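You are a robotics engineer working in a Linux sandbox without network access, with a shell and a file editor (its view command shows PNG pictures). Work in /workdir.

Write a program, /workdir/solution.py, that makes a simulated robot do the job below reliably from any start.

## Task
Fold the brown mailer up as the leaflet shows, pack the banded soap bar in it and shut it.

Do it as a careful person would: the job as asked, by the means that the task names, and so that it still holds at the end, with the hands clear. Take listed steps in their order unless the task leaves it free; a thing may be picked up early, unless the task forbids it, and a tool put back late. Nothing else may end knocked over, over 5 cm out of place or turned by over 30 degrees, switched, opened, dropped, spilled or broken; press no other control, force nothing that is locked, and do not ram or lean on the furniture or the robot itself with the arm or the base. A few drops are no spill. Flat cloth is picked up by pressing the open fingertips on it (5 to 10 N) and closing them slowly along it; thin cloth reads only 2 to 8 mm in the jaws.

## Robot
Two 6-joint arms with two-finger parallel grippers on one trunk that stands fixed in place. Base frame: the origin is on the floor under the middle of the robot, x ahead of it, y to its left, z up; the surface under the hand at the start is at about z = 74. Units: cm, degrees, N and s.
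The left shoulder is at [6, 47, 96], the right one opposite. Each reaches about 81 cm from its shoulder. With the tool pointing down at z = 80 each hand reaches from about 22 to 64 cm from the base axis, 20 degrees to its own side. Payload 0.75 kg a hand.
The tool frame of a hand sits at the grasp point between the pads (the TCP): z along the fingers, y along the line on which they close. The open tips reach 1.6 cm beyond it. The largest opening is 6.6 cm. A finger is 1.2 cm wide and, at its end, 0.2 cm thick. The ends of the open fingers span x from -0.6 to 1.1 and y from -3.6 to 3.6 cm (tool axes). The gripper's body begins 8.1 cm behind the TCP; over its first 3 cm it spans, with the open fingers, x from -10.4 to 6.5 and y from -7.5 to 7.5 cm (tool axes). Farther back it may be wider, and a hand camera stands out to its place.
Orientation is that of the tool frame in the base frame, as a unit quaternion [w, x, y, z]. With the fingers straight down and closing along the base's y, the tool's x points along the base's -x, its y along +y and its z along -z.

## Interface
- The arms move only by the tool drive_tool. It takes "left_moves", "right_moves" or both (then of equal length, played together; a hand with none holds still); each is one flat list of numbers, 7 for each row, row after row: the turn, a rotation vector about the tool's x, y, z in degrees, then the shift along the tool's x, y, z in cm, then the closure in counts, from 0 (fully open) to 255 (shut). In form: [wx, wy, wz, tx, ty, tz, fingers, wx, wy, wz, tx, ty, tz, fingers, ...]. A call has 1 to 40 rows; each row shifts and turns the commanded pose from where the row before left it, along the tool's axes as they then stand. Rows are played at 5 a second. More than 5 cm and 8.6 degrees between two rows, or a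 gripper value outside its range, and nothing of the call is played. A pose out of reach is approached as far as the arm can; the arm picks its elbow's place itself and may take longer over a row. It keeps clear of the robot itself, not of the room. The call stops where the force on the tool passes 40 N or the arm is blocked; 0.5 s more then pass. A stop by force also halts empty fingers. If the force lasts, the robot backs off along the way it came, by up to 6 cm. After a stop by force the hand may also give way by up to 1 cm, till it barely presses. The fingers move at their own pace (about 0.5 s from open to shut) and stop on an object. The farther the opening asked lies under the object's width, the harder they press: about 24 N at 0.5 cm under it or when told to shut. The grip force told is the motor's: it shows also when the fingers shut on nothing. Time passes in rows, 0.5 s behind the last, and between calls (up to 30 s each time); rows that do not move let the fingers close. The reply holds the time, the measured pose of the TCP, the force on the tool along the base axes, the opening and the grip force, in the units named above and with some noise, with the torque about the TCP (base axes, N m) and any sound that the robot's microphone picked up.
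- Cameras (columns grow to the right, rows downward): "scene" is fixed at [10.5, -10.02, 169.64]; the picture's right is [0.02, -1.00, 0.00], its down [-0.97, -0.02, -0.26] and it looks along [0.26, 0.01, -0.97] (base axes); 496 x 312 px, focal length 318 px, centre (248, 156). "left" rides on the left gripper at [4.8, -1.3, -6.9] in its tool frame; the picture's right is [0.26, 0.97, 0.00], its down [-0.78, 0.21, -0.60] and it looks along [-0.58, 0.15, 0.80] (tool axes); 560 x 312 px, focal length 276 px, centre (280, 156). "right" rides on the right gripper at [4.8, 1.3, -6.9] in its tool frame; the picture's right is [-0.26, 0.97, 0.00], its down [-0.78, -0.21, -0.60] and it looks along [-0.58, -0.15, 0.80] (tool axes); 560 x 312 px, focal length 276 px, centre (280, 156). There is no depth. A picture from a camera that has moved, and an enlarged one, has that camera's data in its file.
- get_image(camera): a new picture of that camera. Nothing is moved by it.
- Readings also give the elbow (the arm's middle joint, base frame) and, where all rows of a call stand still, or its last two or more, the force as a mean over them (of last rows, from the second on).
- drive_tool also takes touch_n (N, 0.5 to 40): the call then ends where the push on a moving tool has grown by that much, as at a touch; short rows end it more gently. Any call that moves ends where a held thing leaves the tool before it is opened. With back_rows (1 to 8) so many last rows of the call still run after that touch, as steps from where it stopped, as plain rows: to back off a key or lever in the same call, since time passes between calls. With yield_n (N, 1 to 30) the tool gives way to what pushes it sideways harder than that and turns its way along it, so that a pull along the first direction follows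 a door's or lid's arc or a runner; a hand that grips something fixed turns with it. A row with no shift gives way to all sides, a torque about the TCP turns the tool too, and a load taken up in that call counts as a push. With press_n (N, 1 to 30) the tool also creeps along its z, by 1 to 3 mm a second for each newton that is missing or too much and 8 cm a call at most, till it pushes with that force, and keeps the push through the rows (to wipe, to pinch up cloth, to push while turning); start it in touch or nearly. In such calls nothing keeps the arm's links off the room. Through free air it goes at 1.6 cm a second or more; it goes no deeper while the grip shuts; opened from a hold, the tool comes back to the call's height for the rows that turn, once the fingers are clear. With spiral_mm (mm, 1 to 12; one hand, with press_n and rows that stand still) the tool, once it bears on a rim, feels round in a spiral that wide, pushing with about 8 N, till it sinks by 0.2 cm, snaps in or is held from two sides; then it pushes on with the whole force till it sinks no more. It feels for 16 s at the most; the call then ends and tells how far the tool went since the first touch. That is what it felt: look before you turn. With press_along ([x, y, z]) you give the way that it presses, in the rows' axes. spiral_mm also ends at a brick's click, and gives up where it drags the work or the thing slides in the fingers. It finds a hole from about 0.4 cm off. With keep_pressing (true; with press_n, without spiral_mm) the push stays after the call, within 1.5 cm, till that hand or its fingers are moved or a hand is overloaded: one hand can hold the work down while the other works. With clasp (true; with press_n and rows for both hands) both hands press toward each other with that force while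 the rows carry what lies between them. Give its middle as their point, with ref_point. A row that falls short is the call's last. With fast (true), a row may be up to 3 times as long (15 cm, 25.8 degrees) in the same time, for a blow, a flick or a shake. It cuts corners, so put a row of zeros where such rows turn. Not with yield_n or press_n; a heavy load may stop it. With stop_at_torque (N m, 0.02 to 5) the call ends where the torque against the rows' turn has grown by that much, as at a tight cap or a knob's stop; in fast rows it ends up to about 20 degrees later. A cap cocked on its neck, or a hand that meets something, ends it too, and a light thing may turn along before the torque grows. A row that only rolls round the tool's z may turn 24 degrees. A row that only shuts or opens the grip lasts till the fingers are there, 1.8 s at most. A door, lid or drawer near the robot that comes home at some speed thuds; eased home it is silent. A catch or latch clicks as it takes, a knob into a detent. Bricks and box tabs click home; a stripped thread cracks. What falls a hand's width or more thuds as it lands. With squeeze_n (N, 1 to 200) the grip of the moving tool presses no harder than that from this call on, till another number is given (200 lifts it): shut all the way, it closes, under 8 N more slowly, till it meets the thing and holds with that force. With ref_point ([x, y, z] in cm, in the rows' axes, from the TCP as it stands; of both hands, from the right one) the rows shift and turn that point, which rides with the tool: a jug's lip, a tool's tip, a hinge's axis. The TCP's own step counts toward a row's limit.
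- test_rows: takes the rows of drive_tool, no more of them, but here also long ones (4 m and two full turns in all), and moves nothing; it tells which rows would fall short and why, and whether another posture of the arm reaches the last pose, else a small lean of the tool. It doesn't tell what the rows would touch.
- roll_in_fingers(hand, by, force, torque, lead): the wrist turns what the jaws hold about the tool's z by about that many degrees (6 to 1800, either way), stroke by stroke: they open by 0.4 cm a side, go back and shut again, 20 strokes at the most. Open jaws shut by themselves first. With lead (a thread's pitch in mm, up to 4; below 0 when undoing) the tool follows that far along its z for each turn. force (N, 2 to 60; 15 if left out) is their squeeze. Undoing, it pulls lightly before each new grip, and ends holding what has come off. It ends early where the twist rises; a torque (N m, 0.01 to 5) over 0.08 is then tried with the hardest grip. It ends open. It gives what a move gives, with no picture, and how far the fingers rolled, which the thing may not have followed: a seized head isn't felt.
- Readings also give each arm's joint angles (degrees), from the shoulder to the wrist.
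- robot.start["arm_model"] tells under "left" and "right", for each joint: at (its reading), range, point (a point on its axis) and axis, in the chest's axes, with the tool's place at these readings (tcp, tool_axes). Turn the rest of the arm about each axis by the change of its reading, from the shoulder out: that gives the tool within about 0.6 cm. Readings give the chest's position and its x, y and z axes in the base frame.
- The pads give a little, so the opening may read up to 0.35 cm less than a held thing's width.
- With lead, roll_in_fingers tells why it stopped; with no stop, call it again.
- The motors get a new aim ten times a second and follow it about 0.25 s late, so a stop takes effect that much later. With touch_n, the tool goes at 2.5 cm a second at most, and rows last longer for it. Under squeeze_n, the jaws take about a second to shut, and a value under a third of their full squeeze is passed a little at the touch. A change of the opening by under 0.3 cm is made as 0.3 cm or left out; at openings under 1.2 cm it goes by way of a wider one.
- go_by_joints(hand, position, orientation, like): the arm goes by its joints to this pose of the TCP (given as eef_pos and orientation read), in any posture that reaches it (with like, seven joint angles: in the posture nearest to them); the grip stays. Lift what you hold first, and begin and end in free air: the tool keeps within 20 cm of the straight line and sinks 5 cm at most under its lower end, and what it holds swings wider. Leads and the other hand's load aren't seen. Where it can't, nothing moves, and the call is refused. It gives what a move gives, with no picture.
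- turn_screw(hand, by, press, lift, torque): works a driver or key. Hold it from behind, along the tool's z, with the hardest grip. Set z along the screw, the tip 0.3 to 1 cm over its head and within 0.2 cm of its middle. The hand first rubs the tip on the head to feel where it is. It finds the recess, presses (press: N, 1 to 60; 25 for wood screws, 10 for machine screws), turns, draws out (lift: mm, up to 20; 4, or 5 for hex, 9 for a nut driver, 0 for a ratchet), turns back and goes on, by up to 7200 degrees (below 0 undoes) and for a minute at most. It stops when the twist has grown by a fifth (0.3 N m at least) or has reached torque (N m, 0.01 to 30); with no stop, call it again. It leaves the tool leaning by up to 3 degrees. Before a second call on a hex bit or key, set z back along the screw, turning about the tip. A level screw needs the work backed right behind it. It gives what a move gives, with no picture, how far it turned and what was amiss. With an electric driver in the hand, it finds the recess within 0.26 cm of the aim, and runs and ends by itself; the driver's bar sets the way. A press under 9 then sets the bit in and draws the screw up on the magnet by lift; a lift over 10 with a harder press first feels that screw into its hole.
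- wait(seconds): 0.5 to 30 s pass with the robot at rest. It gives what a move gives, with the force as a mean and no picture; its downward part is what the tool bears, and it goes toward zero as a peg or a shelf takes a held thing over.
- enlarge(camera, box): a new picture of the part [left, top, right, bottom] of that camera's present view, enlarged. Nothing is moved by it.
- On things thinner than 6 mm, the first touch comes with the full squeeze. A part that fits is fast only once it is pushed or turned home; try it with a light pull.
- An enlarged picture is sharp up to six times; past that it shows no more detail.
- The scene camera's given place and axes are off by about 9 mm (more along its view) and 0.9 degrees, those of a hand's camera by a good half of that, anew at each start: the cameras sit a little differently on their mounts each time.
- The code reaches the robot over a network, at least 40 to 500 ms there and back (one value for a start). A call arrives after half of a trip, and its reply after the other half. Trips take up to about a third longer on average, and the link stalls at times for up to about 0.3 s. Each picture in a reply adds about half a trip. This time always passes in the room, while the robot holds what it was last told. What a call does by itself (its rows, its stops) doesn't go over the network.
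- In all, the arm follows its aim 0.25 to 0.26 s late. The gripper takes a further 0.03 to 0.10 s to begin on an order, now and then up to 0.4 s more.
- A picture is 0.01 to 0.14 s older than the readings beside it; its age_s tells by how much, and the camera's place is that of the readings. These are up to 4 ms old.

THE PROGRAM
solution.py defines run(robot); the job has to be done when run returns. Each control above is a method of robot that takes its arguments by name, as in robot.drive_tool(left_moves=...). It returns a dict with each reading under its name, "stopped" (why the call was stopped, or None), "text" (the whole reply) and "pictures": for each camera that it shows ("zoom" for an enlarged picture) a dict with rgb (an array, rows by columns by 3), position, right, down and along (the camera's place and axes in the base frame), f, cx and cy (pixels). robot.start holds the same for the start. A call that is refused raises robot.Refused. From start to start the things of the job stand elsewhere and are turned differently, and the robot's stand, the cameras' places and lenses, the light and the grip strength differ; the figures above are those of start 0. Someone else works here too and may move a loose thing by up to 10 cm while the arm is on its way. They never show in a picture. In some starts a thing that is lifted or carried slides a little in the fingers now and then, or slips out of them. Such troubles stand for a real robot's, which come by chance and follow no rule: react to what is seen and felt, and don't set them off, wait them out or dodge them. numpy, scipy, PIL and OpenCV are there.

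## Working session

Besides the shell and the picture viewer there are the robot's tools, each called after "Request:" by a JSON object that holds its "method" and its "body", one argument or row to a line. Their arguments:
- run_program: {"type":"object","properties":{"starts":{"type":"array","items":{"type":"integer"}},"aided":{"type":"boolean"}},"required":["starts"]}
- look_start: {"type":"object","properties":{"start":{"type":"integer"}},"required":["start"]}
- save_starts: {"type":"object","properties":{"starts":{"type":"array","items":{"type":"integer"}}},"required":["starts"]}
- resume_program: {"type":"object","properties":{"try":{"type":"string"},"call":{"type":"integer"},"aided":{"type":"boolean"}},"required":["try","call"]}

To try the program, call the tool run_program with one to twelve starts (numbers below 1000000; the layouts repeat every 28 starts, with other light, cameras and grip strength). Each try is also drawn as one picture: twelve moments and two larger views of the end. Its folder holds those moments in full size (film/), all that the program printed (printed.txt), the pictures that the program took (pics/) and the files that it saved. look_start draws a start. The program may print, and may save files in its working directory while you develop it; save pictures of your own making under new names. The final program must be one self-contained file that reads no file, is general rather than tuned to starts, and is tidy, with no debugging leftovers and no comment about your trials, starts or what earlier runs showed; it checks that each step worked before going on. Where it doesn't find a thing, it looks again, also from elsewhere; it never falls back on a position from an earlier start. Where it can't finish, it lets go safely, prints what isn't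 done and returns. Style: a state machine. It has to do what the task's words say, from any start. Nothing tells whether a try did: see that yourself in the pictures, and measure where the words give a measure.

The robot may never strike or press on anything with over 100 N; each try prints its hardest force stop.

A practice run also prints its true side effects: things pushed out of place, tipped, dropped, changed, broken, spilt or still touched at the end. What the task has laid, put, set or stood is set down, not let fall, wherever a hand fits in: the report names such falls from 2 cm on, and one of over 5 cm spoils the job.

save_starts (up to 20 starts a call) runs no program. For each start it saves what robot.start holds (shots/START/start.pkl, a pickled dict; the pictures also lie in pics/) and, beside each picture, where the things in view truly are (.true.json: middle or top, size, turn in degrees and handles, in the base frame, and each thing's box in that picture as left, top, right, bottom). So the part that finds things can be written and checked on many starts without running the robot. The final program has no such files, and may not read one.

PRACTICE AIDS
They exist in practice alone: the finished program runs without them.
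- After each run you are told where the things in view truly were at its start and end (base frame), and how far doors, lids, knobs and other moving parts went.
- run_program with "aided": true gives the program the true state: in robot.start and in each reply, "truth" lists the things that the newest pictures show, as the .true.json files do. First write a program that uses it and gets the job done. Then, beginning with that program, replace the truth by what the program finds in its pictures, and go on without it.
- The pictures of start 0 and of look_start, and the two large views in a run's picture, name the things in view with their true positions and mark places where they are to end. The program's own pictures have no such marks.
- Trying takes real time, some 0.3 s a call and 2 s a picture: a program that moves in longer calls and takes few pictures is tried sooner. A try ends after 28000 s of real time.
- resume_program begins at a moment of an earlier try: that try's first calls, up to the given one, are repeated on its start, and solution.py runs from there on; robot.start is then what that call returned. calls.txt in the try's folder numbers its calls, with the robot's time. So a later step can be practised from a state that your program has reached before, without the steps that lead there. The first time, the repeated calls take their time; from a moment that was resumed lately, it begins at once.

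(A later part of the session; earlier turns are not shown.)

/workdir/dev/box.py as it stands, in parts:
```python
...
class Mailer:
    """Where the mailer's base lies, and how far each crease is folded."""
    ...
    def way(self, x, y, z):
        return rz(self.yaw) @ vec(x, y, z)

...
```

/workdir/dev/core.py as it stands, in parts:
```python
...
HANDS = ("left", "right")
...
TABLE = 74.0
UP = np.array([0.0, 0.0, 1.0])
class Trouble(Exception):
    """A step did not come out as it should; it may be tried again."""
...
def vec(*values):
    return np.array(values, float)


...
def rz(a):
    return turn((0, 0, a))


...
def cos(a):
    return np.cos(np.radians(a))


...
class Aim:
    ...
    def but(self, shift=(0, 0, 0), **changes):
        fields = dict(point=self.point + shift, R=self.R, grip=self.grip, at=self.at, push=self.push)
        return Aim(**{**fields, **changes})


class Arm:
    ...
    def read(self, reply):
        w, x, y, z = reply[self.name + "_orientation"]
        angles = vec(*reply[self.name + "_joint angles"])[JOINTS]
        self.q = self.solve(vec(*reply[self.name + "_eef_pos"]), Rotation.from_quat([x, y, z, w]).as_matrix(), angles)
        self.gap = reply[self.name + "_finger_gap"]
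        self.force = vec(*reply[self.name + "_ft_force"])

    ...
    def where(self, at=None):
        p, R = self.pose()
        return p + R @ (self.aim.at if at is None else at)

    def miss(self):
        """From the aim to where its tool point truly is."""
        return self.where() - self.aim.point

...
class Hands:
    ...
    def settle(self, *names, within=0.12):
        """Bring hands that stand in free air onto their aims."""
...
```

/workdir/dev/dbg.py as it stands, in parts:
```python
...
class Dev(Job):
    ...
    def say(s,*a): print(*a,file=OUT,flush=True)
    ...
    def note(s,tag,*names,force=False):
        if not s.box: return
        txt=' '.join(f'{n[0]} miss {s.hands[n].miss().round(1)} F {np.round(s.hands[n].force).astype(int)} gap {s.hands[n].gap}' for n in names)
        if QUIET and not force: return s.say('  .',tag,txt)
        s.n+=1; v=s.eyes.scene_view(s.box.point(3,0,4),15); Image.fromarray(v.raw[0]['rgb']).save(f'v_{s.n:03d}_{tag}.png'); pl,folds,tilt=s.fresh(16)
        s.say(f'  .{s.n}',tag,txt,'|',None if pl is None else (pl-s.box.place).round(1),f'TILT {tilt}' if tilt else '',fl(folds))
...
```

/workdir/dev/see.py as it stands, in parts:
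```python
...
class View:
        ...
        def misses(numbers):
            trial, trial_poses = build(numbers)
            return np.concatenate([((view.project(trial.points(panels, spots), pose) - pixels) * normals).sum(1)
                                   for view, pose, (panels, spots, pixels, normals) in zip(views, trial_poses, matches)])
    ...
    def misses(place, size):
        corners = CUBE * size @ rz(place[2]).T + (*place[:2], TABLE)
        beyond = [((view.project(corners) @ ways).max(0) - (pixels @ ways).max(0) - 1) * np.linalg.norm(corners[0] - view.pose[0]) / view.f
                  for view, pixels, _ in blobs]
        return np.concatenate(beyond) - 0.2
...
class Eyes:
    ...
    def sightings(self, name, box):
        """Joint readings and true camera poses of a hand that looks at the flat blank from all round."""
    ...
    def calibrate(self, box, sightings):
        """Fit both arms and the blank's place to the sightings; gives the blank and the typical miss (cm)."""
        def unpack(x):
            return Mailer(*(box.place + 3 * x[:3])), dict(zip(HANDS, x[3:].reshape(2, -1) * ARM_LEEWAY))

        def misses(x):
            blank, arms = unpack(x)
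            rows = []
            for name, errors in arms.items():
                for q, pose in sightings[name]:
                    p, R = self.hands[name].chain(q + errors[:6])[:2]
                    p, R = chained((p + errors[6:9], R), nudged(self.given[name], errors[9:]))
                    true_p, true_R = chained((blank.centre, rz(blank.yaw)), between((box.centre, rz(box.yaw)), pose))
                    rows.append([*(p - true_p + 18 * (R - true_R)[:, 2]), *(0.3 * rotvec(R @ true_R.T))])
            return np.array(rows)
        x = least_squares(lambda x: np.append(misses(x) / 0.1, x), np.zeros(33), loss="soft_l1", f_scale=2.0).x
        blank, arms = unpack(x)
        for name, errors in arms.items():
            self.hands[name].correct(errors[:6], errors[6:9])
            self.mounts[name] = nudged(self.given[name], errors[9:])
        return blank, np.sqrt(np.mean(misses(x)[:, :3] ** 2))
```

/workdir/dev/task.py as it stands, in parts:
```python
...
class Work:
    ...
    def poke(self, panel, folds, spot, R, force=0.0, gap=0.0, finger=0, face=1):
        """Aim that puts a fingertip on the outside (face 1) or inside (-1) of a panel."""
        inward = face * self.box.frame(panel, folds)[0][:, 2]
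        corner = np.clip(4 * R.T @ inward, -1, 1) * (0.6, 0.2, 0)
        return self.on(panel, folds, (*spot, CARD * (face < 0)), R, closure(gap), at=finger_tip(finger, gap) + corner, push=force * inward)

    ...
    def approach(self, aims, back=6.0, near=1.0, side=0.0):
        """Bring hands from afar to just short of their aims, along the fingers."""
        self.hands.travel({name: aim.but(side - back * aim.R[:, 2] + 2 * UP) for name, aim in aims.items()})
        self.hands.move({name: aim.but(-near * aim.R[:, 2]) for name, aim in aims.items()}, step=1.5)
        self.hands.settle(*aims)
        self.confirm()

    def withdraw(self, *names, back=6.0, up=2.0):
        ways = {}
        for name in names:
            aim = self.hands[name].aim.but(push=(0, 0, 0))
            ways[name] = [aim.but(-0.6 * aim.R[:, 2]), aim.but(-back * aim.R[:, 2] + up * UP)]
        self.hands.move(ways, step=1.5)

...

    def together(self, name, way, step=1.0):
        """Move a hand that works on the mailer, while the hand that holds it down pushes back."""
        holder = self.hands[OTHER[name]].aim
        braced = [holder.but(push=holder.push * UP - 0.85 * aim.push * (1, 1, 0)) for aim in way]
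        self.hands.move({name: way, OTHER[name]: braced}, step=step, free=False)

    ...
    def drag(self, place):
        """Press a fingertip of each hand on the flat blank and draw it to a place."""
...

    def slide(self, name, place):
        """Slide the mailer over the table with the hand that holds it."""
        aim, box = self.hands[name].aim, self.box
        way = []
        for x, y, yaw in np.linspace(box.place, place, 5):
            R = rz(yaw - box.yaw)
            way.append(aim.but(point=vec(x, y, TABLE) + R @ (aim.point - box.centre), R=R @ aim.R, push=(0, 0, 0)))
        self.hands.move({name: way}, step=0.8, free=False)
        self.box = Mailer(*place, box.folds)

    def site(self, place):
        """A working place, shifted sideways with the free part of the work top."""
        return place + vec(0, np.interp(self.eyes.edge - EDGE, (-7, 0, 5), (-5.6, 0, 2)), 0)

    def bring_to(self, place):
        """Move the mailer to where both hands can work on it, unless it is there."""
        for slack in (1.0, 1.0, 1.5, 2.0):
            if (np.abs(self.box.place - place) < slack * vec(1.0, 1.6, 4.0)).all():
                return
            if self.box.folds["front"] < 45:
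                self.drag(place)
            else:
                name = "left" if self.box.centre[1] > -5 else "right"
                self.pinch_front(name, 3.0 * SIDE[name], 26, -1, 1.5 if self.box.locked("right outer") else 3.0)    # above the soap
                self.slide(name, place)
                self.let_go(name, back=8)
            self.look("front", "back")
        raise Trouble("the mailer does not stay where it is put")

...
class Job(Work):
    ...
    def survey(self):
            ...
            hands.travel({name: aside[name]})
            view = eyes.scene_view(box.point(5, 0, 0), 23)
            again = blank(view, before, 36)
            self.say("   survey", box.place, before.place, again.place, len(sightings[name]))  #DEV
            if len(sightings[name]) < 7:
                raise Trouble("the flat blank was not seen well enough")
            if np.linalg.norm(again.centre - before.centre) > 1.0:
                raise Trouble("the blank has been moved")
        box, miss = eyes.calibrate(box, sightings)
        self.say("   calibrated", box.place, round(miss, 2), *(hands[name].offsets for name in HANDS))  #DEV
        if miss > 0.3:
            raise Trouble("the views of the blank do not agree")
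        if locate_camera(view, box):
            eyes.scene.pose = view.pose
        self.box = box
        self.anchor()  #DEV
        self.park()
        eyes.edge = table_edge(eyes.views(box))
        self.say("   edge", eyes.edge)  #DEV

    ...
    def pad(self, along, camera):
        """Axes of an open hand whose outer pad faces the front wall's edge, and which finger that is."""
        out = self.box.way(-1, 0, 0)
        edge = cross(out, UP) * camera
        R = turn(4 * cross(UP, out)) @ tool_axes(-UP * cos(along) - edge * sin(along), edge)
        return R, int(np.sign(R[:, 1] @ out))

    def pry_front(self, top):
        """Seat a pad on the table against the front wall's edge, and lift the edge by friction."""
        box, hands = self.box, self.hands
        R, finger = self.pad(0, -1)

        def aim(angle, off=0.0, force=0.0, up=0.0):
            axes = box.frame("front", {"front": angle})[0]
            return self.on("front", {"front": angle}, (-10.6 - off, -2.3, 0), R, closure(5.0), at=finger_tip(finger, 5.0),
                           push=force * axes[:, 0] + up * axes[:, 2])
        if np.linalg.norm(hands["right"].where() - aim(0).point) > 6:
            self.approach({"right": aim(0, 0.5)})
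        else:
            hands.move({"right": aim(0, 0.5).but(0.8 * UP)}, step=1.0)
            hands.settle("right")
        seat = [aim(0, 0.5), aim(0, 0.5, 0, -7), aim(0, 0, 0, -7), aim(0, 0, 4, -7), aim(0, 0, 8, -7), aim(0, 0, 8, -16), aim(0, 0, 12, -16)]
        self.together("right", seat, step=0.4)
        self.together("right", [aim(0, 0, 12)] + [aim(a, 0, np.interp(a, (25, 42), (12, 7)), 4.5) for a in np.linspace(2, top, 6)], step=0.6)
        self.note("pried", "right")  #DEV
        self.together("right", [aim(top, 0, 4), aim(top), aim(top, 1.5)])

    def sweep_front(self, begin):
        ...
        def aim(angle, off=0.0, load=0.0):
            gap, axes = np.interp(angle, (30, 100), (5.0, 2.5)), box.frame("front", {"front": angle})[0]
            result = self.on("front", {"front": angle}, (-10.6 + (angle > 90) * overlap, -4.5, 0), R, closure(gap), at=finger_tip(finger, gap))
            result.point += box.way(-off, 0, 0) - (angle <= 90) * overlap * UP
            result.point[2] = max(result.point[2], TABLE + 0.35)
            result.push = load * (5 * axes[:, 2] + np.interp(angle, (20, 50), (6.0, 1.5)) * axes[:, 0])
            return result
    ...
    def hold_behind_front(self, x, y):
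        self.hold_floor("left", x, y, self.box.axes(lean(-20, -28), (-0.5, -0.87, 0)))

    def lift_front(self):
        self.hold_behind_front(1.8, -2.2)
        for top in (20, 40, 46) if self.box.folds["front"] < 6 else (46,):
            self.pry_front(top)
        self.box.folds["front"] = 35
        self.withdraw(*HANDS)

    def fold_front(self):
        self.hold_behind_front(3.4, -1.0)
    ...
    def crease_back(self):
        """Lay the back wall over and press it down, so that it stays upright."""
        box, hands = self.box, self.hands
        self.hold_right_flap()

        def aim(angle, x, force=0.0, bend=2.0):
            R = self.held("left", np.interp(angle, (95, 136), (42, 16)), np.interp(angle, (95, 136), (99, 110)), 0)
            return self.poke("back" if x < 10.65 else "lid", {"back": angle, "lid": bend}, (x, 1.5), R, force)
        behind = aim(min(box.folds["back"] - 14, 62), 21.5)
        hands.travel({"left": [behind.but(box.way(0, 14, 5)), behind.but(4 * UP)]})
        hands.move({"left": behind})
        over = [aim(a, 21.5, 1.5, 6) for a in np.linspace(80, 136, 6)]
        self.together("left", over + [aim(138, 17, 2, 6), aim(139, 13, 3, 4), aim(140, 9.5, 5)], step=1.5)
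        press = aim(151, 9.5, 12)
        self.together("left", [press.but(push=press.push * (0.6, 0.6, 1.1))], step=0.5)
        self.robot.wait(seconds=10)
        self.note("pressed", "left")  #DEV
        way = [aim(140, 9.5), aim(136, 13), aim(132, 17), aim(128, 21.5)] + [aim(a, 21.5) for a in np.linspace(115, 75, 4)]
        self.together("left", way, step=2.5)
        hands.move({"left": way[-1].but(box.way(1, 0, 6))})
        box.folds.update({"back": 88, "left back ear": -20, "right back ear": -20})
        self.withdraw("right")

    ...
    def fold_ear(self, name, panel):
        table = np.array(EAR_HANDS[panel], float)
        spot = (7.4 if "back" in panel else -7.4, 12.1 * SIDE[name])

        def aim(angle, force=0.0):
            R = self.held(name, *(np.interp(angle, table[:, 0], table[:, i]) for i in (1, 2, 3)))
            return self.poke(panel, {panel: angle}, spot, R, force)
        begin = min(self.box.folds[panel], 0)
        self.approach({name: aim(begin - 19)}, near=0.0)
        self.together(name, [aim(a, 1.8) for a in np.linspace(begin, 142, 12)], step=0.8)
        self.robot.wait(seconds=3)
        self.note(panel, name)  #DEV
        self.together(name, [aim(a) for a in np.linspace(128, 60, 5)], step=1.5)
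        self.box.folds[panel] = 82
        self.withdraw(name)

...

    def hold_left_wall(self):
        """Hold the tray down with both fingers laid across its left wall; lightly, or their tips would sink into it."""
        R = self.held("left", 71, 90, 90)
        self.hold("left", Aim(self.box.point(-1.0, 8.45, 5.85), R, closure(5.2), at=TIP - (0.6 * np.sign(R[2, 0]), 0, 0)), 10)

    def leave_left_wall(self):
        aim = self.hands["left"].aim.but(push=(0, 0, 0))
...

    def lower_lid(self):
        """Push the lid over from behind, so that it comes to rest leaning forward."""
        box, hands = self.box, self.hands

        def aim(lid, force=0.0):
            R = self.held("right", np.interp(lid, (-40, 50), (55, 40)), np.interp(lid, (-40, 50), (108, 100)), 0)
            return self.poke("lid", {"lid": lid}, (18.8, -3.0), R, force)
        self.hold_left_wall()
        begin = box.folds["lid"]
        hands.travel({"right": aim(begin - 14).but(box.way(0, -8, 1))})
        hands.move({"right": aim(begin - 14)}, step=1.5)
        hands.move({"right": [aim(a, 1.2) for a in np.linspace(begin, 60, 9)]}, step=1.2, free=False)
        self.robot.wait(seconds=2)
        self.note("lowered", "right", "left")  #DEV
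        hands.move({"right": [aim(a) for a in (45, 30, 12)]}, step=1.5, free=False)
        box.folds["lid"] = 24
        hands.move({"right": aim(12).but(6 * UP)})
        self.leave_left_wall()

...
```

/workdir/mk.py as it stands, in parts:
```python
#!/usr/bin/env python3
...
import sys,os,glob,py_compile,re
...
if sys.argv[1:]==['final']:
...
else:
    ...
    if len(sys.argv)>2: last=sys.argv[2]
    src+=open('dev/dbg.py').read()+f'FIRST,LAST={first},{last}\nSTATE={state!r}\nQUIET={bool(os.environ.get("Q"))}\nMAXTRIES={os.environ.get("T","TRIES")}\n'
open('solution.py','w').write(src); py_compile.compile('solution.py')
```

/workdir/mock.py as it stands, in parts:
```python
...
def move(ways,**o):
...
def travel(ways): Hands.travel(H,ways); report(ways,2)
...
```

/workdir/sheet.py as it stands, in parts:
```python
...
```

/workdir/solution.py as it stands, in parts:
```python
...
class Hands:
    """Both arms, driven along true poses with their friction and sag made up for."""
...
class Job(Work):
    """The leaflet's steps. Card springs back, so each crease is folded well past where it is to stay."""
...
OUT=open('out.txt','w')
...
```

View /tmp/s.png

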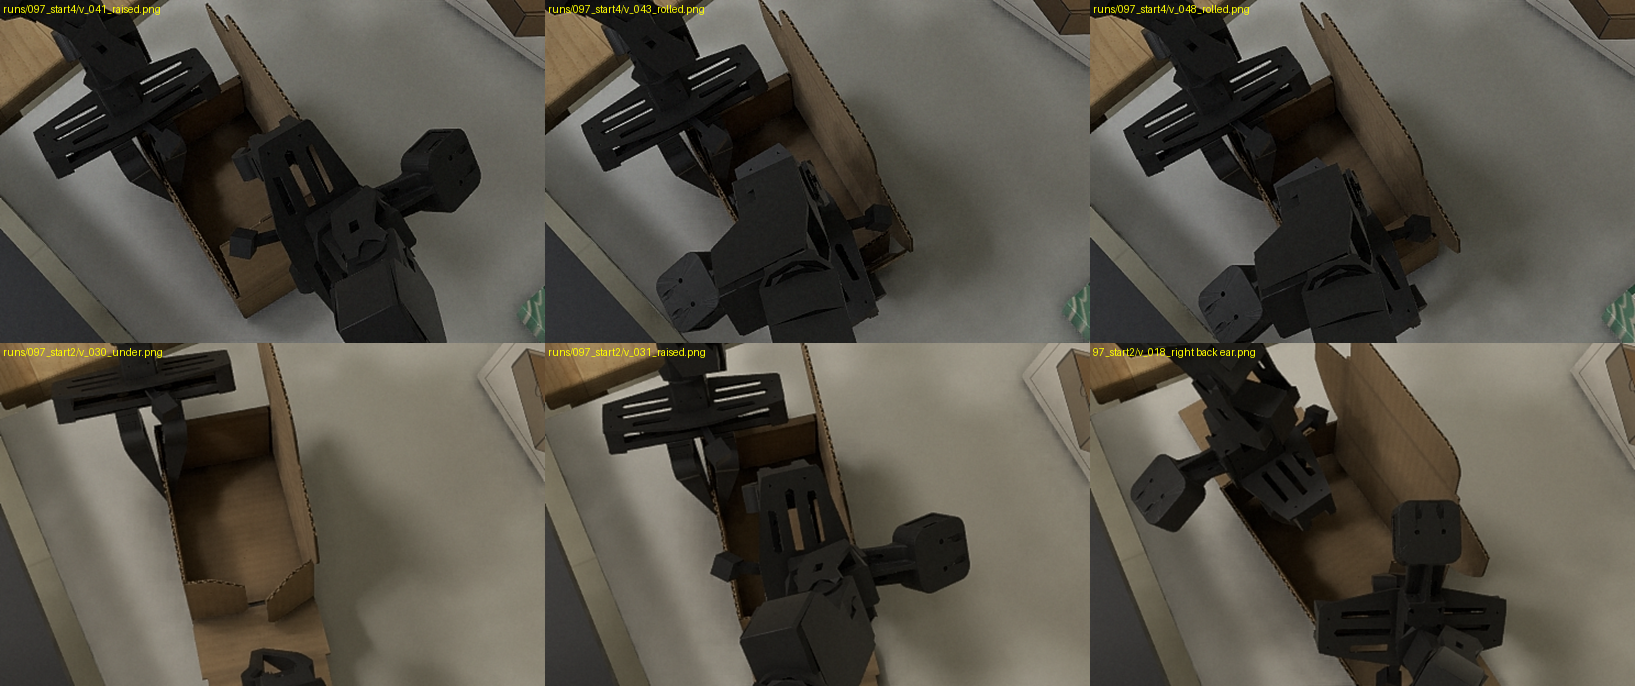

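```bash
cd /workdir && python3 - <<'E'
def edit(p):
    global s,path
    path=p; s=open(p).read()
def rep(a,b,n=1):
    global s
    assert s.count(a)==n,(a,s.count(a)); s=s.replace(a,b); open(path,'w').write(s)
edit('dev/task.py')
rep('''    def together(self, name, way, step=1.0):''','''    def together(self, name, way, step=1.0, brace=0.85):''')
rep('''- 0.85 * aim.push * (1, 1, 0))''','''- brace * aim.push * (1, 1, 0))''')
rep('''    def pry_front(self, top):
        """Seat a pad on the table against the front wall's edge, and lift the edge by friction."""
        box, hands = self.box, self.hands
        R, finger = self.pad(0, -1)
''','''    def lift_front(self):
        """Seat a pad on the table against the front wall's edge, and lift the edge by friction."""
        box, top = self.box, 44
        R, finger = self.pad(0, -1)
''')
rep('''        if np.linalg.norm(hands["right"].where() - aim(0).point) > 6:
            self.approach({"right": aim(0, 0.5)})
        else:
            hands.move({"right": aim(0, 0.5).but(0.8 * UP)}, step=1.0)
            hands.settle("right")
''','''        self.hold_behind_front(1.8, -2.2)
        self.approach({"right": aim(0, 0.5)})
''')
rep('''        self.together("right", seat, step=0.4)
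        self.together("right", [aim(0, 0, 12)] + [aim(a, 0, np.interp(a, (25, 42), (12, 7)), 4.5) for a in np.linspace(2, top, 6)], step=0.6)
        self.note("pried", "right")  #DEV
        self.together("right", [aim(top, 0, 4), aim(top), aim(top, 1.5)])
''','''        self.together("right", seat, step=0.4, brace=1.15)
        lift = [aim(a, 0, np.interp(a, (25, 42), (12, 7)), 4.5) for a in np.linspace(2, top, 8)]
        self.together("right", [aim(0, 0, 12)] + lift, step=0.5, brace=1.15)
        self.note("pried", "right", "left")  #DEV
        self.together("right", [aim(top, 0, 4), aim(top), aim(top, 1.5)])
        box.folds["front"] = 30
        self.withdraw(*HANDS)
''')
rep('''    def lift_front(self):
        self.hold_behind_front(1.8, -2.2)
        for top in (20, 40, 46) if self.box.folds["front"] < 6 else (46,):
            self.pry_front(top)
        self.box.folds["front"] = 35
        self.withdraw(*HANDS)

''','')
rep('press = aim(151, 9.5, 12)','press = aim(151, 9.5, 10.5)')
rep('''        self.approach({name: aim(begin - 19)}, near=0.0)
''','''        overhang = 5 * cos(self.box.folds["front"]) * ("front" in panel)
        self.approach({name: aim(begin - 19)}, near=0.0, side=self.box.way(-overhang, 0, 0))
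''')
rep('''return self.poke("lid", {"lid": lid}, (18.8, -3.0), R, force)''','''return self.poke("lid", {"lid": lid}, (18.8, 0.5), R, force)''')
rep('''np.sign(R[2, 0]), 0, 0)), 10)''','''np.sign(R[2, 0]), 0, 0)), 12)''')
rep('''        hands.travel({"right": aim(begin - 14).but(box.way(0, -8, 1))})''','''        hands.travel({"right": aim(begin - 14).but(box.way(0, -11, 1))})''')
edit('dev/see.py')
rep('''        """Fit both arms and the blank's place to the sightings; gives the blank and the typical miss (cm)."""''',
'''        """Fit both arms and the blank's place to the sightings, leaving out those that disagree; gives the blank."""''')
rep('''        x = least_squares(lambda x: np.append(misses(x) / 0.1, x), np.zeros(33), loss="soft_l1", f_scale=2.0).x
        blank, arms = unpack(x)
''','''        x = np.zeros(33)
        while True:
            x = least_squares(lambda x: np.append(misses(x) / 0.1, x), x, loss="soft_l1", f_scale=2.0).x
            sizes = np.linalg.norm(misses(x)[:, :3], axis=1)
            print("   sizes", sizes.round(2))  #DEV
            if sizes.max() < 0.4:
                break
            name, index = [(name, i) for name in HANDS for i in range(len(sightings[name]))][sizes.argmax()]
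            del sightings[name][index]
            if len(sightings[name]) < 7:
                raise Trouble("the views of the blank do not agree")
        blank, arms = unpack(x)
''')
rep('''        return blank, np.sqrt(np.mean(misses(x)[:, :3] ** 2))''','''        return blank''')
edit('dev/task.py')
rep('''        box, miss = eyes.calibrate(box, sightings)
        self.say("   calibrated", box.place, round(miss, 2), *(hands[name].offsets for name in HANDS))  #DEV
        if miss > 0.3:
            raise Trouble("the views of the blank do not agree")
''','''        box = eyes.calibrate(box, sightings)
        self.say("   calibrated", box.place, [len(sightings[name]) for name in HANDS])  #DEV
''')
edit('dev/dbg.py')
rep('''gap {s.hands[n].gap}' for n in names)''','''gap {s.hands[n].gap}'+(f' q {s.hands[n].q.round().astype(int)} dq {(s.hands[n].q-s.hands[n].goal).round(1)}' if np.linalg.norm(s.hands[n].miss())>1.2 and tag!='pried' else '') for n in names)''')
E
./mk.py && ./mock.py "range(1,19)" 2>&1 | awk '/^17/{p=1} /^18/{p=0} p' | cut -c1-200; for d in "3 0 0" "-3 0 0" "0 4 0" "0 -4 0" "0 0 15" "0 0 -15"; do echo "## $d"; ROOMONLY=1 ./mock.py "range(1,19)" $d 2>&1 | awk '/^17/{p=1} p' | cut -c1-160; done; ./mk.py 097_start4:6 -1; cat mock.py | head -50
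```

```text
17 bring the lid forward
  hold:76<hold_left_wall:677 l  l.finger-1/left inner=0.2 l.finger+1/left inner=0.2 l.finger-1/left outer=0.2 l.finger+1/left outer=0.2
  lower_lid:693 r  r.cam/tuck=0.0 r.rail/tuck=0.4
  lower_lid:694 r  r.cam/tuck=0.0 r.rail/tuck=1.1
  leave_left_wall:681<lower_lid:700 l  l.finger-1/left inner=0.2 l.finger+1/left inner=0.2 l.finger-1/left outer=0.2 l.finger+1/left outer=0.2
## 3 0 0
17 bring the lid forward
18 shut the lid
rows 2442
## -3 0 0
17 bring the lid forward
  approach:57<hold:75 l q6=-167..-165 
  hold:76<hold_left_wall:677 l q6=-167..-167 
  leave_left_wall:681<lower_lid:700 l q6=-167..-166 
18 shut the lid
  approach:57<hold:75 l q6=-167..-165 
  hold:76<hold_left_wall:677 l q6=-167..-167 
  leave_left_wall:681<shut_lid:726 l q6=-167..-166 
rows 2455
## 0 4 0
17 bring the lid forward
  approach:57<hold:75 l q6=-166..-163 
  hold:76<hold_left_wall:677 l q6=-166..-166 
  leave_left_wall:681<lower_lid:700 l q6=-166..-164 
18 shut the lid
  approach:57<hold:75 l q6=-166..-163 
  hold:76<hold_left_wall:677 l q6=-166..-166 
  leave_left_wall:681<shut_lid:726 l q6=-166..-164 
rows 2456
## 0 -4 0
17 bring the lid forward
18 shut the lid
rows 2442
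## 0 0 15
## 0 0 -15
resume runs/097_start4 call (0.0, 401)
#!/usr/bin/env python3
"""mock.py stages [first stage to report] [dx dy dyaw]: reach and clearances without the simulator"""
import sys,pickle,inspect
exec(''.join(open(f'/workdir/dev/{f}.py').read() for f in('core','box','see','task','coll')))
np.set_printoptions(precision=0,suppress=True,linewidth=200)
which=eval(sys.argv[1]); off=vec(*([float(v) for v in sys.argv[2:5]] or [0,0,0]))
STRICT=bool(__import__('os').environ.get('STRICT'))
ROOMONLY=__import__('os').environ.get('ROOMONLY'); SKIP=__import__('os').environ.get('SKIP','soap').split(','); ONLY=__import__('os').environ.get('ONLY')
class Rob:
    wait=lambda s,**k:None
    start=pickle.load(open('/workdir/shots/5/start.pkl','rb'))
SO=Soap(vec(*eval(__import__('os').environ.get('SOAP','46,-27')),74),eval(__import__('os').environ.get('SYAW','14')),SOAP,0); soap_in_place=lambda *a:True; find_soap=lambda v:SO; soap_inside=lambda *a:False; Eyes.hand_view=lambda *a:None
frames=[]; loud=[False]; touched=[]
class Mock(Job):
    def look(s,*a,**k): s.park()
    def confirm(s): pass
    def carry_soap(s,soap,way,**o): s.hands.move({'right':way},**o)
    def shut_on_card(s,name,aim): s.hands.move({name:aim},free=False)
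    def sight_soap(s):
        s.hands.travel({'right':s.eyes.stance('right',(8,45,0),SO.centre+2*UP,27)}); return SO
    def snap(s,*a,**k): s.note(a[0] if a else "")
    def say(s,*a): pass
    def note(s,tag,*a,**k):
        if loud[0]:
            im=draw_state(s.hands,s.box,{h:s.hands[h].q for h in HANDS},{h:s.hands[h].gap for h in HANDS}); cv2.putText(im,tag,(5,15),0,.5,(0,0,0)); frames.append(im)
    def on(s,panel,folds,*a,**k):
        r=Job.on(s,panel,folds,*a,**k); r.folds=folds; touched.clear(); touched.append(panel); return r
job=Mock(Rob()); H=job.hands; job.box=Mailer(*eval(__import__('os').environ.get('BOX','32.4,-4.2,5')))
move0=Hands.move
def follow_(rows,last,free,dwell,**o):
    worst={}; q5=[]; n=len(next(iter(rows.values())))
    for i in range(n):
        for h,tr in rows.items(): a=H[h]; a.q=a.goal=tr[i][0]; a.gap=max(FULL_GAP*(1-tr[i][3]/255),0.6*(o.get('dwell',0)==5 or dwell==5)); q5.append(a.q)
        if loud[0] and (i%2==0 or i==n-1) and (not tagged[0] or i==n-1):
            for k,v in clearances(H,job.box,{h:H[h].q for h in HANDS},{h:H[h].gap for h in HANDS},list(rows),getattr(job,'extra',{})).items(): worst[k]=min(worst.get(k,9),v)
    for h in rows: H[h].aim=last[h]
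    H.clicks+=1
    acc[0]+=n; acc[1]+=q5
    for k,v in worst.items(): acc[2][k]=min(acc[2].get(k,9),v)
H._follow=follow_; H.reply={'text':''}; tagged=[False]; acc=[0,[],{}]
def report(names,STRICT=STRICT):
    q=np.array(acc[1]); bad={k:v for k,v in acc[2].items() if not('finger' in k and (k.split('/')[1] in touched or v==0 or v<1e-3) and '/r.' not in k and not STRICT) and v<(0.25 if 'finger' in k and '/r.' not in k and STRICT!=2 else 1.2) and not any(w in k for w in SKIP) and (not ROOMONLY or k.split('/')[1] in ROOM or '/r.' in k)}
    warn=' '.join(f'q{j+1}={q[:,j].min():.0f}..{q[:,j].max():.0f}' for j,(lo,hi) in {1:(-50,64),2:(38,160),3:(-160,160),4:(14,120),5:(-165,165)}.items() if q[:,j].min()<lo or q[:,j].max()>hi)
    if loud[0] and (bad or warn) and (not ONLY or STRICT==2):
        st=[f for f in inspect.stack()[2:] if f.function not in('<module>',)]
        print(' ','<'.join(f'{f.function}:{f.lineno-L0}' for f in st[:2]),''.join(n[0] for n in names),warn,' '.join(f'{k}={v:.1f}' for k,v in sorted(bad.items(),key=lambda t:t[1])[:7]))
    acc[1]=[]; acc[2]={}
L0=sum(open(f'/workdir/dev/{f}.py').read().count('\n') for f in('core','box','see'))
def move(ways,**o):
    ways={h:[w] if isinstance(w,Aim) else list(w) for h,w in ways.items()}; keep=dict(job.box.folds)
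```

```bash
cd /workdir && for y in -1.5 -2.5; do sed -i "s/(18.8, [-0-9.]*), R, force)/(18.8, $y), R, force)/" dev/task.py; echo y $y; ./mock.py "range(1,19)" 2>&1 | awk '/^17/{p=1} /^18/{p=0} p' | grep lower_lid: | grep -v leave | cut -c1-200; done; python3 - <<'E'
def edit(p):
    global s,path
    path=p; s=open(p).read()
def rep(a,b,n=1):
    global s
    assert s.count(a)==n,(a,s.count(a)); s=s.replace(a,b); open(path,'w').write(s)
edit('/workdir/dev/task.py')
a=s.index('    def slide(self, name, place):'); b=s.index('    def site(self, place):')
rep(s[a:b],'''    def slide(self, name, place):
        """Slide the mailer over the table with the hand that holds it."""
        aim, box = self.hands[name].aim, self.box
        way = []
        for x, y, yaw in np.linspace(box.place, place, 5):
            R = rz(yaw - box.yaw)
            way.append(aim.but(point=vec(x, y, TABLE) + R @ (aim.point - box.centre), R=R @ aim.R))
        self.hands.move({name: way}, step=0.8, free=False)
        self.box = Mailer(*place, box.folds)

''')
a=s.index('    def hold_left_wall(self):'); b=s.index('    def lower_lid(self):')
block=s[a:b]; rep(block,'')
rep('''    def together(self,''',block+'''    def together(self,''')
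rep('''        for slack in (1.0, 1.0, 1.5, 2.0):
            if (np.abs(self.box.place - place) < slack * vec(1.0, 1.6, 4.0)).all():
                return
            if self.box.folds["front"] < 45:
                self.drag(place)
''','''        overhung = self.box.folds["tuck"] > 30 and self.box.folds["lid"] > -15
        for slack in (1.0, 1.0, 1.5, 2.0):
            if (np.abs(self.box.place - place) < (slack + overhung) * vec(1.0, 1.6, 4.0)).all():
                return
            if self.box.folds["front"] < 45:
                self.drag(place)
            elif overhung:
                self.hold_left_wall()
                self.slide("left", place)
                self.leave_left_wall()
''')
E
./mk.py 097_start4:6 -1
```

```text
y -1.5
  lower_lid:693 r  r.cam/tuck=0.8
  lower_lid:694 r  r.finger-1/right wing=0.1 r.cam/tuck=0.9
y -2.5
resume runs/097_start4 call (0.0, 401)
```

```bash
cd /workdir && ./mk.py 097_start4:6 10
```

```text
resume runs/097_start4 call (0.0, 401)
```

Request:
{"method": "resume_program", "body": {
  "try": "097_start4",
  "call": 401,
  "aided": true
}}

```text
start 4: the program ran to its end; ended at 1151 s after 221 calls; force stops 0; side effects: none; picture: runs/098_start4/film.png
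truly, at the start (base frame, cm): brown mailer middle [33.5, -5.4, 74.1], turned -75.0 degrees; banded soap bar middle [48.6, -24.6, 75.5], turned 178.0 degrees; brown mailer inside top [33.9, -5.3, 74.3], turned -75.0 degrees; guest soap middle [44.8, -37.0, 76.7], turned -93.0 degrees; guest soap middle [38.8, -37.0, 76.7], turned -88.0 degrees; guest soap middle [32.8, -37.0, 76.7], turned -92.0 degrees; brown mailer right inner wall middle [38.2, -22.4, 74.1], turned to -0.0 degrees (shut 90.0, open 0.0); brown mailer right wall top middle [37.4, -19.5, 74.1], turned to -0.0 degrees (shut 90.0, open 0.0); brown mailer right outer wall middle [36.6, -16.5, 74.1], turned to -0.0 degrees (shut 90.0, open 0.0); brown mailer right back ear middle [43.9, -13.6, 74.1], turned to 0.0 degrees (shut 90.0, open 0.0); brown mailer left outer wall middle [30.4, 5.8, 74.1], turned to -0.0 degrees (shut 90.0, open 0.0); brown mailer right front ear middle [28.9, -17.8, 74.1], turned to -0.0 degrees (shut 90.0, open 0.0); brown mailer left front ear middle [23.2, 2.9, 74.1], turned to -0.0 degrees (shut 90.0, open 0.0); brown mailer left wall top middle [29.6, 8.8, 74.1], turned to -0.0 degrees (shut 90.0, open 0.0); brown mailer left inner wall middle [28.8, 11.7, 74.1], turned to -0.0 degrees (shut 90.0, open 0.0); brown mailer front wall middle [25.9, -7.5, 74.1], turned to 0.0 degrees (shut 90.0, open 0.0)
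truly, at the end (base frame, cm): brown mailer middle [35.2, 1.9, 74.1], turned -105.0 degrees; banded soap bar middle [49.3, -24.6, 75.5], turned 174.0 degrees; brown mailer inside top [35.5, 1.8, 74.3], turned -105.0 degrees; brown mailer right lid wing middle [37.5, -8.7, 84.7], turned to 1.0 degrees (shut 90.0, open 0.0); brown mailer left lid wing middle [42.4, 10.0, 84.7], turned to 0.2 degrees (shut 90.0, open 0.0); brown mailer left wall top middle [37.3, 10.2, 79.7], turned to 80.7 degrees (shut 90.0, open 0.0); brown mailer right inner wall middle [30.8, -14.6, 76.3], turned to -0.5 degrees (shut 90.0, open 0.0); brown mailer tuck flap middle [39.5, 0.8, 92.0], turned to 1.1 degrees (shut 90.0, open 0.0); brown mailer left front ear middle [34.5, 10.9, 76.8], turned to 89.4 degrees (shut 90.0, open 0.0); brown mailer left outer wall middle [37.4, 10.5, 76.9], turned to 89.6 degrees (shut 90.0, open 0.0); brown mailer left inner wall middle [37.2, 9.8, 77.1], turned to 98.5 degrees (shut 90.0, open 0.0); brown mailer right wall top middle [31.4, -12.2, 74.5], turned to 35.0 degrees (shut 90.0, open 0.0); brown mailer right front ear middle [30.1, -5.7, 76.8], turned to 85.1 degrees (shut 90.0, open 0.0); brown mailer right back ear middle [35.9, -8.2, 76.8], turned to 59.5 degrees (shut 90.0, open 0.0); brown mailer lid middle [40.0, 0.7, 84.6], turned to 4.9 degrees (shut 90.0, open 0.0); brown mailer front wall middle [30.2, 3.2, 76.9], turned to 89.7 degrees (shut 90.0, open 0.0)
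truly, parts that move: brown mailer right inner wall turns from 90 (shut) to 0 (open) degrees: -0 at the start, -0.7 to 10.4 on the way, -0.5 at the end; brown mailer right wall top turns from 90 (shut) to 0 (open) degrees: -0 at the start, -0 to 38.7 on the way, 35 at the end; brown mailer right outer wall turns from 90 (shut) to 0 (open) degrees: -0 at the start, -0.1 to 13.9 on the way, 1.6 at the end; brown mailer right back ear turns from 90 (shut) to 0 (open) degrees: 0 at the start, -34.3 to 123.4 on the way, 59.5 at the end; brown mailer left outer wall turns from 90 (shut) to 0 (open) degrees: -0 at the start, -0 to 90.5 on the way, 89.6 at the end; brown mailer right front ear turns from 90 (shut) to 0 (open) degrees: -0 at the start, -8.2 to 149.1 on the way, 85.1 at the end; brown mailer left front ear turns from 90 (shut) to 0 (open) degrees: -0 at the start, -8.2 to 149.6 on the way, 89.4 at the end; brown mailer left wall top turns from 90 (shut) to 0 (open) degrees: -0 at the start, -0 to 98.1 on the way, 80.7 at the end
```

```bash
cd /workdir && cat runs/098*/out.txt | grep -v confirm | cut -c1-230
```

```text
== 6 fold the right ears in 
  .28 right back ear r miss [-3.   1.4 -0.8] F [ 0  2 -2] gap 0.0 q [  45   40  106   89   30 -112] dq [ 3.2  0.6  0.5 -0.5  0.4  0.5] | [-0.1  0.   0.4]  back=83 front=73 Lbe=81 Lfe=86 lid=3 Rbe=123
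  .29 right front ear r miss [-0.6  0.5  0.1] F [ 4  3 -1] gap 0.0 | [-0.1  0.1  0.4]  back=79 front=71 Lbe=81 Lfe=86 lid=3 Rbe=56 Rfe=149
[30] look 801s [35.5  0.8 13.5] fit 0.98 back=79 front=71 Lbe=84 Lfe=77 lid=3 Rbe=56 Rfe=102 | off [ 0.1 -0.  -0.7]  Lfe-8 Rfe+17
== 7 raise the left wall 
  .31 under l miss [-0.  -0.1  0.1] F [ 1 -2 -2] gap 6.59 r miss [-0.2 -0.2 -0.4] F [ 2  1 -3] gap 0.19 | [-0.2 -0.3  0.7] TILT 12 back=79 front=80 Lbe=81 Lfe=86 lid=4 Rbe=56 Rfe=85 Ro=5
  .32 raised l miss [ 0.1  0.1 -0.1] F [-3  3 -2] gap 6.59 | [-0.1  0.   0.7]  back=79 front=88 Lbe=90 Lfe=90 Li=12 Lo=90 Lt=18 lid=4 Rbe=56 Rfe=85
[33] look 852s [35.5  0.7 14.3] fit 0.98 back=79 front=80 Lbe=83 Lfe=71 Li=5 Lo=46 Lt=6 lid=4 Rbe=57 Rfe=104 | off [ 0.2 -0.1 -1. ]  Lfe-15 Rfe+18
== 8 roll the left wall in 
[34] look 880s [35.5  1.5 10.5] fit 0.98 back=79 front=80 Lbe=82 Lfe=66 Li=3 Lo=47 Lt=7 lid=4 Rbe=56 Rfe=106 | off [ 0.2 -0.  -0.7]  Lfe-19 Rfe+21
  .35 left it l miss [ 0.1 -0.1 -0.2] F [ 6 -2 -2] gap 0.0 | [-0.2  0.1  1.7]  back=89 front=88 Lbe=85 Lfe=86 lid=5 Rbe=56 Rfe=85
  .36 rolled l miss [0.  0.2 0.1] F [ 1 -4  1] gap 6.43 | [-0.3  0.   1.7]  back=88 front=88 Lbe=89 Lfe=89 Li=41 Lo=88 Lt=98 lid=5 Rbe=56 Rfe=85
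  .37 squeezed l miss [0.2 0.  0.1] F [ 5 -8  2] gap 0.84 | [-0.3 -0.1  1.7]  back=88 front=88 Lbe=90 Lfe=90 Li=111 Lo=90 Lt=69 lid=5 Rbe=56 Rfe=85
   !! 929.8 {'heard': 'click'}
  .38 latched l miss [ 0.  -0.1  0. ] F [-1  0  1] gap 0.84 | [-0.3 -0.1  1.7]  back=88 front=88 lid=5 Rbe=56 Rfe=85
[39] look 949s [ 35.5   2.9 -11.3] fit 0.97 back=89 front=89 lid=5 Rbe=59 Rfe=109 | off [ 0.1  0.1 -0.5]  Rfe+24
== 9 raise the right wall 
  .40 under r miss [-0.1  0.1  0.1] F [-2 -2  1] gap 6.59 l miss [ 0.  0. -0.] F [ 3 -2 -2] gap 0.19 | [-0.   0.2  0.5] TILT 13 back=88 front=89 lid=5 Rbe=56 Rfe=85
  .41 raised r miss [-0.3  0.3  0.3] F [2 0 1] gap 6.59 | [-0.2 -0.2  0.5] TILT 2 back=88 front=89 lid=5 Rbe=58 Rfe=85
[42] look 1002s [ 35.5   2.8 -11.8] fit 0.97 back=89 front=89 lid=5 Rbe=61 Rfe=112 Ri=16 Rt=20 | off [ 0.2  0.  -1. ]  Rfe+27 Rt-12 Ri+17
== 9 raise the right wall (try 1)
  .43 under r miss [-0. -0. -0.] F [ 0  0 -1] gap 6.59 l miss [-0.  0. -0.] F [ 4 -3 -2] gap 0.19 | [-0.2  0.2  0. ] TILT 6 back=89 front=89 Rbe=58 Rfe=85 Rt=32
  .44 raised r miss [-0.2  0.3  0.4] F [2 1 1] gap 6.59 | [-0.3  0.1  1. ] TILT 2 back=88 front=89 lid=5 Rbe=58 Rfe=85
[45] look 1051s [ 35.5   2.8 -12.4] fit 0.96 back=89 front=89 lid=5 Rbe=62 Rfe=114 Ri=17 Rt=22 | off [ 0.1  0.  -0.7]  Rfe+29 Rt-11 Ri+17
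== 9 raise the right wall (try 2)
  .46 under r miss [-0.1  0.3  0.3] F [0 0 4] gap 6.59 l miss [ 0.  -0.1 -0.1] F [ 4 -3 -3] gap 0.19 | [-0.1  0.1  0.7] TILT 5 back=89 front=89 Rbe=58 Rfe=85 Ro=3 Rt=33
  .47 raised r miss [-0.1  0.1  0.2] F [-1 -2  0] gap 6.59 | [-0.1  0.1  0.7] TILT 2 back=88 front=89 lid=5 Rbe=58 Rfe=85
[48] look 1101s [ 35.5   2.8 -13.2] fit 0.97 back=89 front=89 lid=5 Rbe=62 Rfe=117 Ri=17 Rt=23 | off [ 0.2 -0.1 -0.5]  Rfe+32 Rt-11 Ri+17
== 9 raise the right wall (try 3)
  .49 under r miss [-0.3 -0.  -0.1] F [-2  0 -1] gap 6.59 l miss [-0. -0. -0.] F [ 0 -1 -3] gap 0.19 | [-0.2  0.1  0.5] TILT 6 back=89 front=89 Rbe=58 Rfe=85 Ro=3 Rt=34
  .50 raised r miss [-0.1  0.2  0.1] F [-4 -5  0] gap 6.59 | [-0.2  0.1  0.5] TILT 2 back=88 front=90 lid=5 Rbe=60 Rfe=85
[51] look 1148s [ 35.4   2.8 -14.1] fit 0.95 back=89 front=89 lid=5 Rbe=62 Rfe=118 Ri=18 Rt=21 | off [ 0.1 -0.  -0.3]  Rfe+33 Rt-14 Ri+19
RESULT 9 1151s
```

```bash
cd /workdir && ./mk.py 097_start4:6 -1 && cat >> solution.py <<'E'
_f0=Hands._follow
def _f(h,rows,last,free,dwell,**o):
    _f0(h,rows,last,free,dwell,**o)
    if 'right' in rows:
        a=h['right']; print('   f',free,len(rows['right']),'q',a.q.round().astype(int),'dq',(a.q-a.goal).round(1),'bias',a.bias.round(1),'F',a.force.round().astype(int),file=OUT,flush=True)
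Hands._follow=_f
_t0=Job.together
def _t(s,name,way,**o):
    if len(way)==12:
        s.note('before',name)
        for i in range(0,12,3): _t0(s,name,way[i:i+3],**o)
    else: _t0(s,name,way,**o)
Job.together=_t
E
```

```text
resume runs/097_start4 call (0.0, 401)
```

Request:
{"method": "resume_program", "body": {
  "try": "097_start4",
  "call": 401,
  "aided": true
}}

```text
start 4: the program ran to its end; ended at 811 s after 47 calls; force stops 0; side effects: none; picture: runs/099_start4/film.png
truly, at the start (base frame, cm): brown mailer middle [33.5, -5.4, 74.1], turned -75.0 degrees; banded soap bar middle [48.6, -24.6, 75.5], turned 178.0 degrees; brown mailer inside top [33.9, -5.3, 74.3], turned -75.0 degrees; guest soap middle [44.8, -37.0, 76.7], turned -93.0 degrees; guest soap middle [38.8, -37.0, 76.7], turned -88.0 degrees; guest soap middle [32.8, -37.0, 76.7], turned -92.0 degrees; brown mailer right inner wall middle [38.2, -22.4, 74.1], turned to -0.0 degrees (shut 90.0, open 0.0); brown mailer right wall top middle [37.4, -19.5, 74.1], turned to -0.0 degrees (shut 90.0, open 0.0); brown mailer right outer wall middle [36.6, -16.5, 74.1], turned to -0.0 degrees (shut 90.0, open 0.0); brown mailer right back ear middle [43.9, -13.6, 74.1], turned to 0.0 degrees (shut 90.0, open 0.0); brown mailer left outer wall middle [30.4, 5.8, 74.1], turned to -0.0 degrees (shut 90.0, open 0.0); brown mailer right front ear middle [28.9, -17.8, 74.1], turned to -0.0 degrees (shut 90.0, open 0.0); brown mailer left front ear middle [23.2, 2.9, 74.1], turned to -0.0 degrees (shut 90.0, open 0.0); brown mailer left wall top middle [29.6, 8.8, 74.1], turned to -0.0 degrees (shut 90.0, open 0.0); brown mailer left inner wall middle [28.8, 11.7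, 74.1], turned to -0.0 degrees (shut 90.0, open 0.0); brown mailer front wall middle [25.9, -7.5, 74.1], turned to 0.0 degrees (shut 90.0, open 0.0)
truly, at the end (base frame, cm): brown mailer middle [35.2, -0.1, 74.1], turned -77.0 degrees; banded soap bar middle [49.3, -24.6, 75.5], turned 174.0 degrees; brown mailer inside top [35.6, 0.0, 74.3], turned -77.0 degrees; brown mailer left lid wing middle [40.4, 11.1, 84.4], turned to 0.2 degrees (shut 90.0, open 0.0); brown mailer left front ear middle [29.5, 7.5, 77.3], turned to 85.5 degrees (shut 90.0, open 0.0); brown mailer left inner wall middle [31.2, 17.2, 74.2], turned to 0.0 degrees (shut 90.0, open 0.0); brown mailer right front ear middle [33.4, -9.3, 77.3], turned to 87.6 degrees (shut 90.0, open 0.0); brown mailer left back ear middle [36.8, 9.4, 77.2], turned to 81.2 degrees (shut 90.0, open 0.0); brown mailer left wall top middle [31.9, 14.3, 74.2], turned to 0.2 degrees (shut 90.0, open 0.0); brown mailer tuck flap middle [44.1, 2.0, 91.6], turned to 1.2 degrees (shut 90.0, open 0.0); brown mailer left outer wall middle [32.6, 11.2, 74.2], turned to 0.0 degrees (shut 90.0, open 0.0); brown mailer right lid wing middle [44.8, -7.8, 84.4], turned to 1.0 degrees (shut 90.0, open 0.0); brown mailer lid middle [42.6, 1.7, 84.3], turned to 3.3 degrees (shut 90.0, open 0.0); brown mailer right inner wall middle [39.2, -17.3, 74.2], turned to 0.1 degrees (shut 90.0, open 0.0); brown mailer right wall top middle [38.5, -14.4, 74.2], turned to 0.9 degrees (shut 90.0, open 0.0); guest soap middle [26.8, -37.0, 76.7], turned -87.0 degrees
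truly, parts that move: brown mailer right inner wall turns from 90 (shut) to 0 (open) degrees: -0 at the start, -0 to 0.1 on the way, 0.1 at the end; brown mailer right wall top turns from 90 (shut) to 0 (open) degrees: -0 at the start, -0 to 1 on the way, 0.9 at the end; brown mailer right outer wall turns from 90 (shut) to 0 (open) degrees: -0 at the start, -0 to -0 on the way, 0 at the end; brown mailer right back ear turns from 90 (shut) to 0 (open) degrees: 0 at the start, -17.3 to 127.2 on the way, 65.8 at the end; brown mailer left outer wall turns from 90 (shut) to 0 (open) degrees: -0 at the start, -0 to -0 on the way, 0 at the end; brown mailer right front ear turns from 90 (shut) to 0 (open) degrees: -0 at the start, -0.7 to 152.7 on the way, 87.6 at the end; brown mailer left front ear turns from 90 (shut) to 0 (open) degrees: -0 at the start, -0 to 85.6 on the way, 85.5 at the end; brown mailer left wall top turns from 90 (shut) to 0 (open) degrees: -0 at the start, -0 to 0.2 on the way, 0.2 at the end
```

```bash
cd /workdir && cat runs/099*/out.txt | grep -v confirm | cut -c1-200 | head -24; python3 sheet.py /tmp/s.png 2 1.4 runs/099*/v_*before* runs/099*/v_*back\ ear*
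```

```text
== 6 fold the right ears in 
   f True 10 q [ 26  35  95  55  48 -86] dq [-0.   0.3 -0.2 -0.2  0.2  0.3] bias [ 0.3 -0.2  0.3 -0.3 -0.   0.2] F [-2 -3 -1]
   f True 6 q [ 30  45  90  62  43 -90] dq [-1.3 -0.3 -0.2  0.3  0.1  0.1] bias [ 0.7 -0.1  0.4 -0.4 -0.1  0.2] F [-4 -6  5]
   f True 1 q [ 30  45  90  61  43 -90] dq [-1.2 -0.3 -0.3 -0.1  0.1  0.4] bias [ 1.   0.   0.5 -0.3 -0.1  0.1] F [ 3 -2  3]
   f True 1 q [ 30  45  90  62  43 -90] dq [-1.2 -0.3 -0.2  0.2 -0.   0.1] bias [ 1.4  0.1  0.6 -0.4 -0.1  0. ] F [ 0 -3  3]
   f True 1 q [ 30  45  90  62  43 -90] dq [-1.2 -0.3 -0.2  0.4  0.1 -0. ] bias [ 1.7  0.2  0.6 -0.5 -0.1  0. ] F [12  0  3]
   f True 1 q [ 30  45  90  62  43 -90] dq [-1.2 -0.3 -0.1  0.5 -0.2 -0. ] bias [ 2.1  0.3  0.7 -0.7 -0.1  0. ] F [ 4 -5  6]
   f True 1 q [ 30  45  90  61  43 -90] dq [-1.1 -0.3 -0.3 -0.  -0.1  0.2] bias [ 2.4  0.4  0.8 -0.7 -0.  -0. ] F [12 -1  6]
   f True 1 q [ 30  45  90  62  43 -90] dq [-1.2 -0.2 -0.3  0.2  0.1 -0.1] bias [ 2.8  0.5  0.8 -0.8 -0.1  0. ] F [ 2 -6  9]
  .28 before r miss [ 1.  -0.7  0.4] F [ 2 -6  9] gap 0.0 q [ 30  45  90  62  43 -90] dq [-1.2 -0.2 -0.3  0.2  0.1 -0.1] | [ 0.1 -0.1  0.4]  back=68 front=73 Lbe=81 Lfe=86 lid=5 Rbe=-15
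   f False 6 q [ 34  41 100  66  40 -96] dq [ 2.3  0.6  0.9 -0.9  0.2  0.2] bias [ 2.8  0.5  0.8 -0.8 -0.1  0. ] F [ 0  0 -1]
   f False 6 q [  38   38  108   74   37 -104] dq [ 3.4  0.5  0.6 -1.2  0.8  0.4] bias [ 2.8  0.5  0.8 -0.8 -0.1  0. ] F [ 3  1 -1]
   f False 6 q [  42   39  108   81   33 -107] dq [ 3.5  1.   0.4  0.1  0.2 -0. ] bias [ 2.8  0.5  0.8 -0.8 -0.1  0. ] F [ 1  3 -2]
   f False 6 q [  45   40  106   88   29 -112] dq [ 2.9  1.   0.1 -1.   0.2  0.8] bias [ 2.8  0.5  0.8 -0.8 -0.1  0. ] F [ 2  3 -4]
  .29 right back ear r miss [-2.7  1.3 -1.1] F [ 2  3 -4] gap 0.0 q [  45   40  106   88   29 -112] dq [ 2.9  1.   0.1 -1.   0.2  0.8] | [-0.   0.   0.4]  back=80 front=73 Lbe=81 Lfe=86 lid=3 Rbe=127
   f False 5 q [  37   39  108   75   36 -105] dq [ 2.6  0.8  0.6 -0.6  0.3 -0.2] bias [ 2.8  0.5  0.8 -0.8 -0.1  0. ] F [ 5  2 -3]
   f True 6 q [ 32  27 114  66  41 -98] dq [ 2.4  0.7  1.   0.3  0.2 -1.2] bias [ 2.4  0.2  0.5 -0.9 -0.1  0.4] F [1 0 0]
   f True 23 q [ 42   9 113   2  45 102] dq [ 2.3 -0.2  0.  -0.6 -0.2  0.2] bias [ 2.1  0.3  0.5 -0.7 -0.1  0.3] F [-2 -2  2]
   f True 4 q [ 57  13 120  -3  34 120] dq [ 1.9  1.   0.5 -0.4 -0.3  0.2] bias [ 1.7 -0.   0.3 -0.5  0.   0.2] F [ 3  7 -5]
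   f True 6 q [ 56  26 116   0  24 117] dq [ 1.6  0.2  0.2 -0.2 -0.1 -0.2] bias [ 1.4 -0.1  0.3 -0.4  0.1  0.3] F [ 0  2 -2]
   f True 1 q [ 56  26 116   0  24 117] dq [ 1.1 -0.2  0.2 -0.4 -0.1  0.5] bias [ 1.  -0.   0.2 -0.3  0.1  0.1] F [-2 -1  0]
   f True 1 q [ 55  26 116   0  24 117] dq [ 0.7  0.2  0.2  0.  -0.1 -0.4] bias [ 0.8 -0.1  0.1 -0.3  0.1  0.2] F [ 2  4 -3]
   f True 1 q [ 55  26 116   0  24 117] dq [ 0.4 -0.1  0.1 -0.3 -0.1  0.4] bias [ 0.6 -0.1  0.1 -0.2  0.2  0.1] F [2 2 0]
   f True 1 q [ 55  26 116   0  24 117] dq [ 0.2  0.1 -0.   0.1  0.2 -0.2] bias [ 0.6 -0.1  0.1 -0.2  0.1  0.2] F [-2 -3 -2]
```

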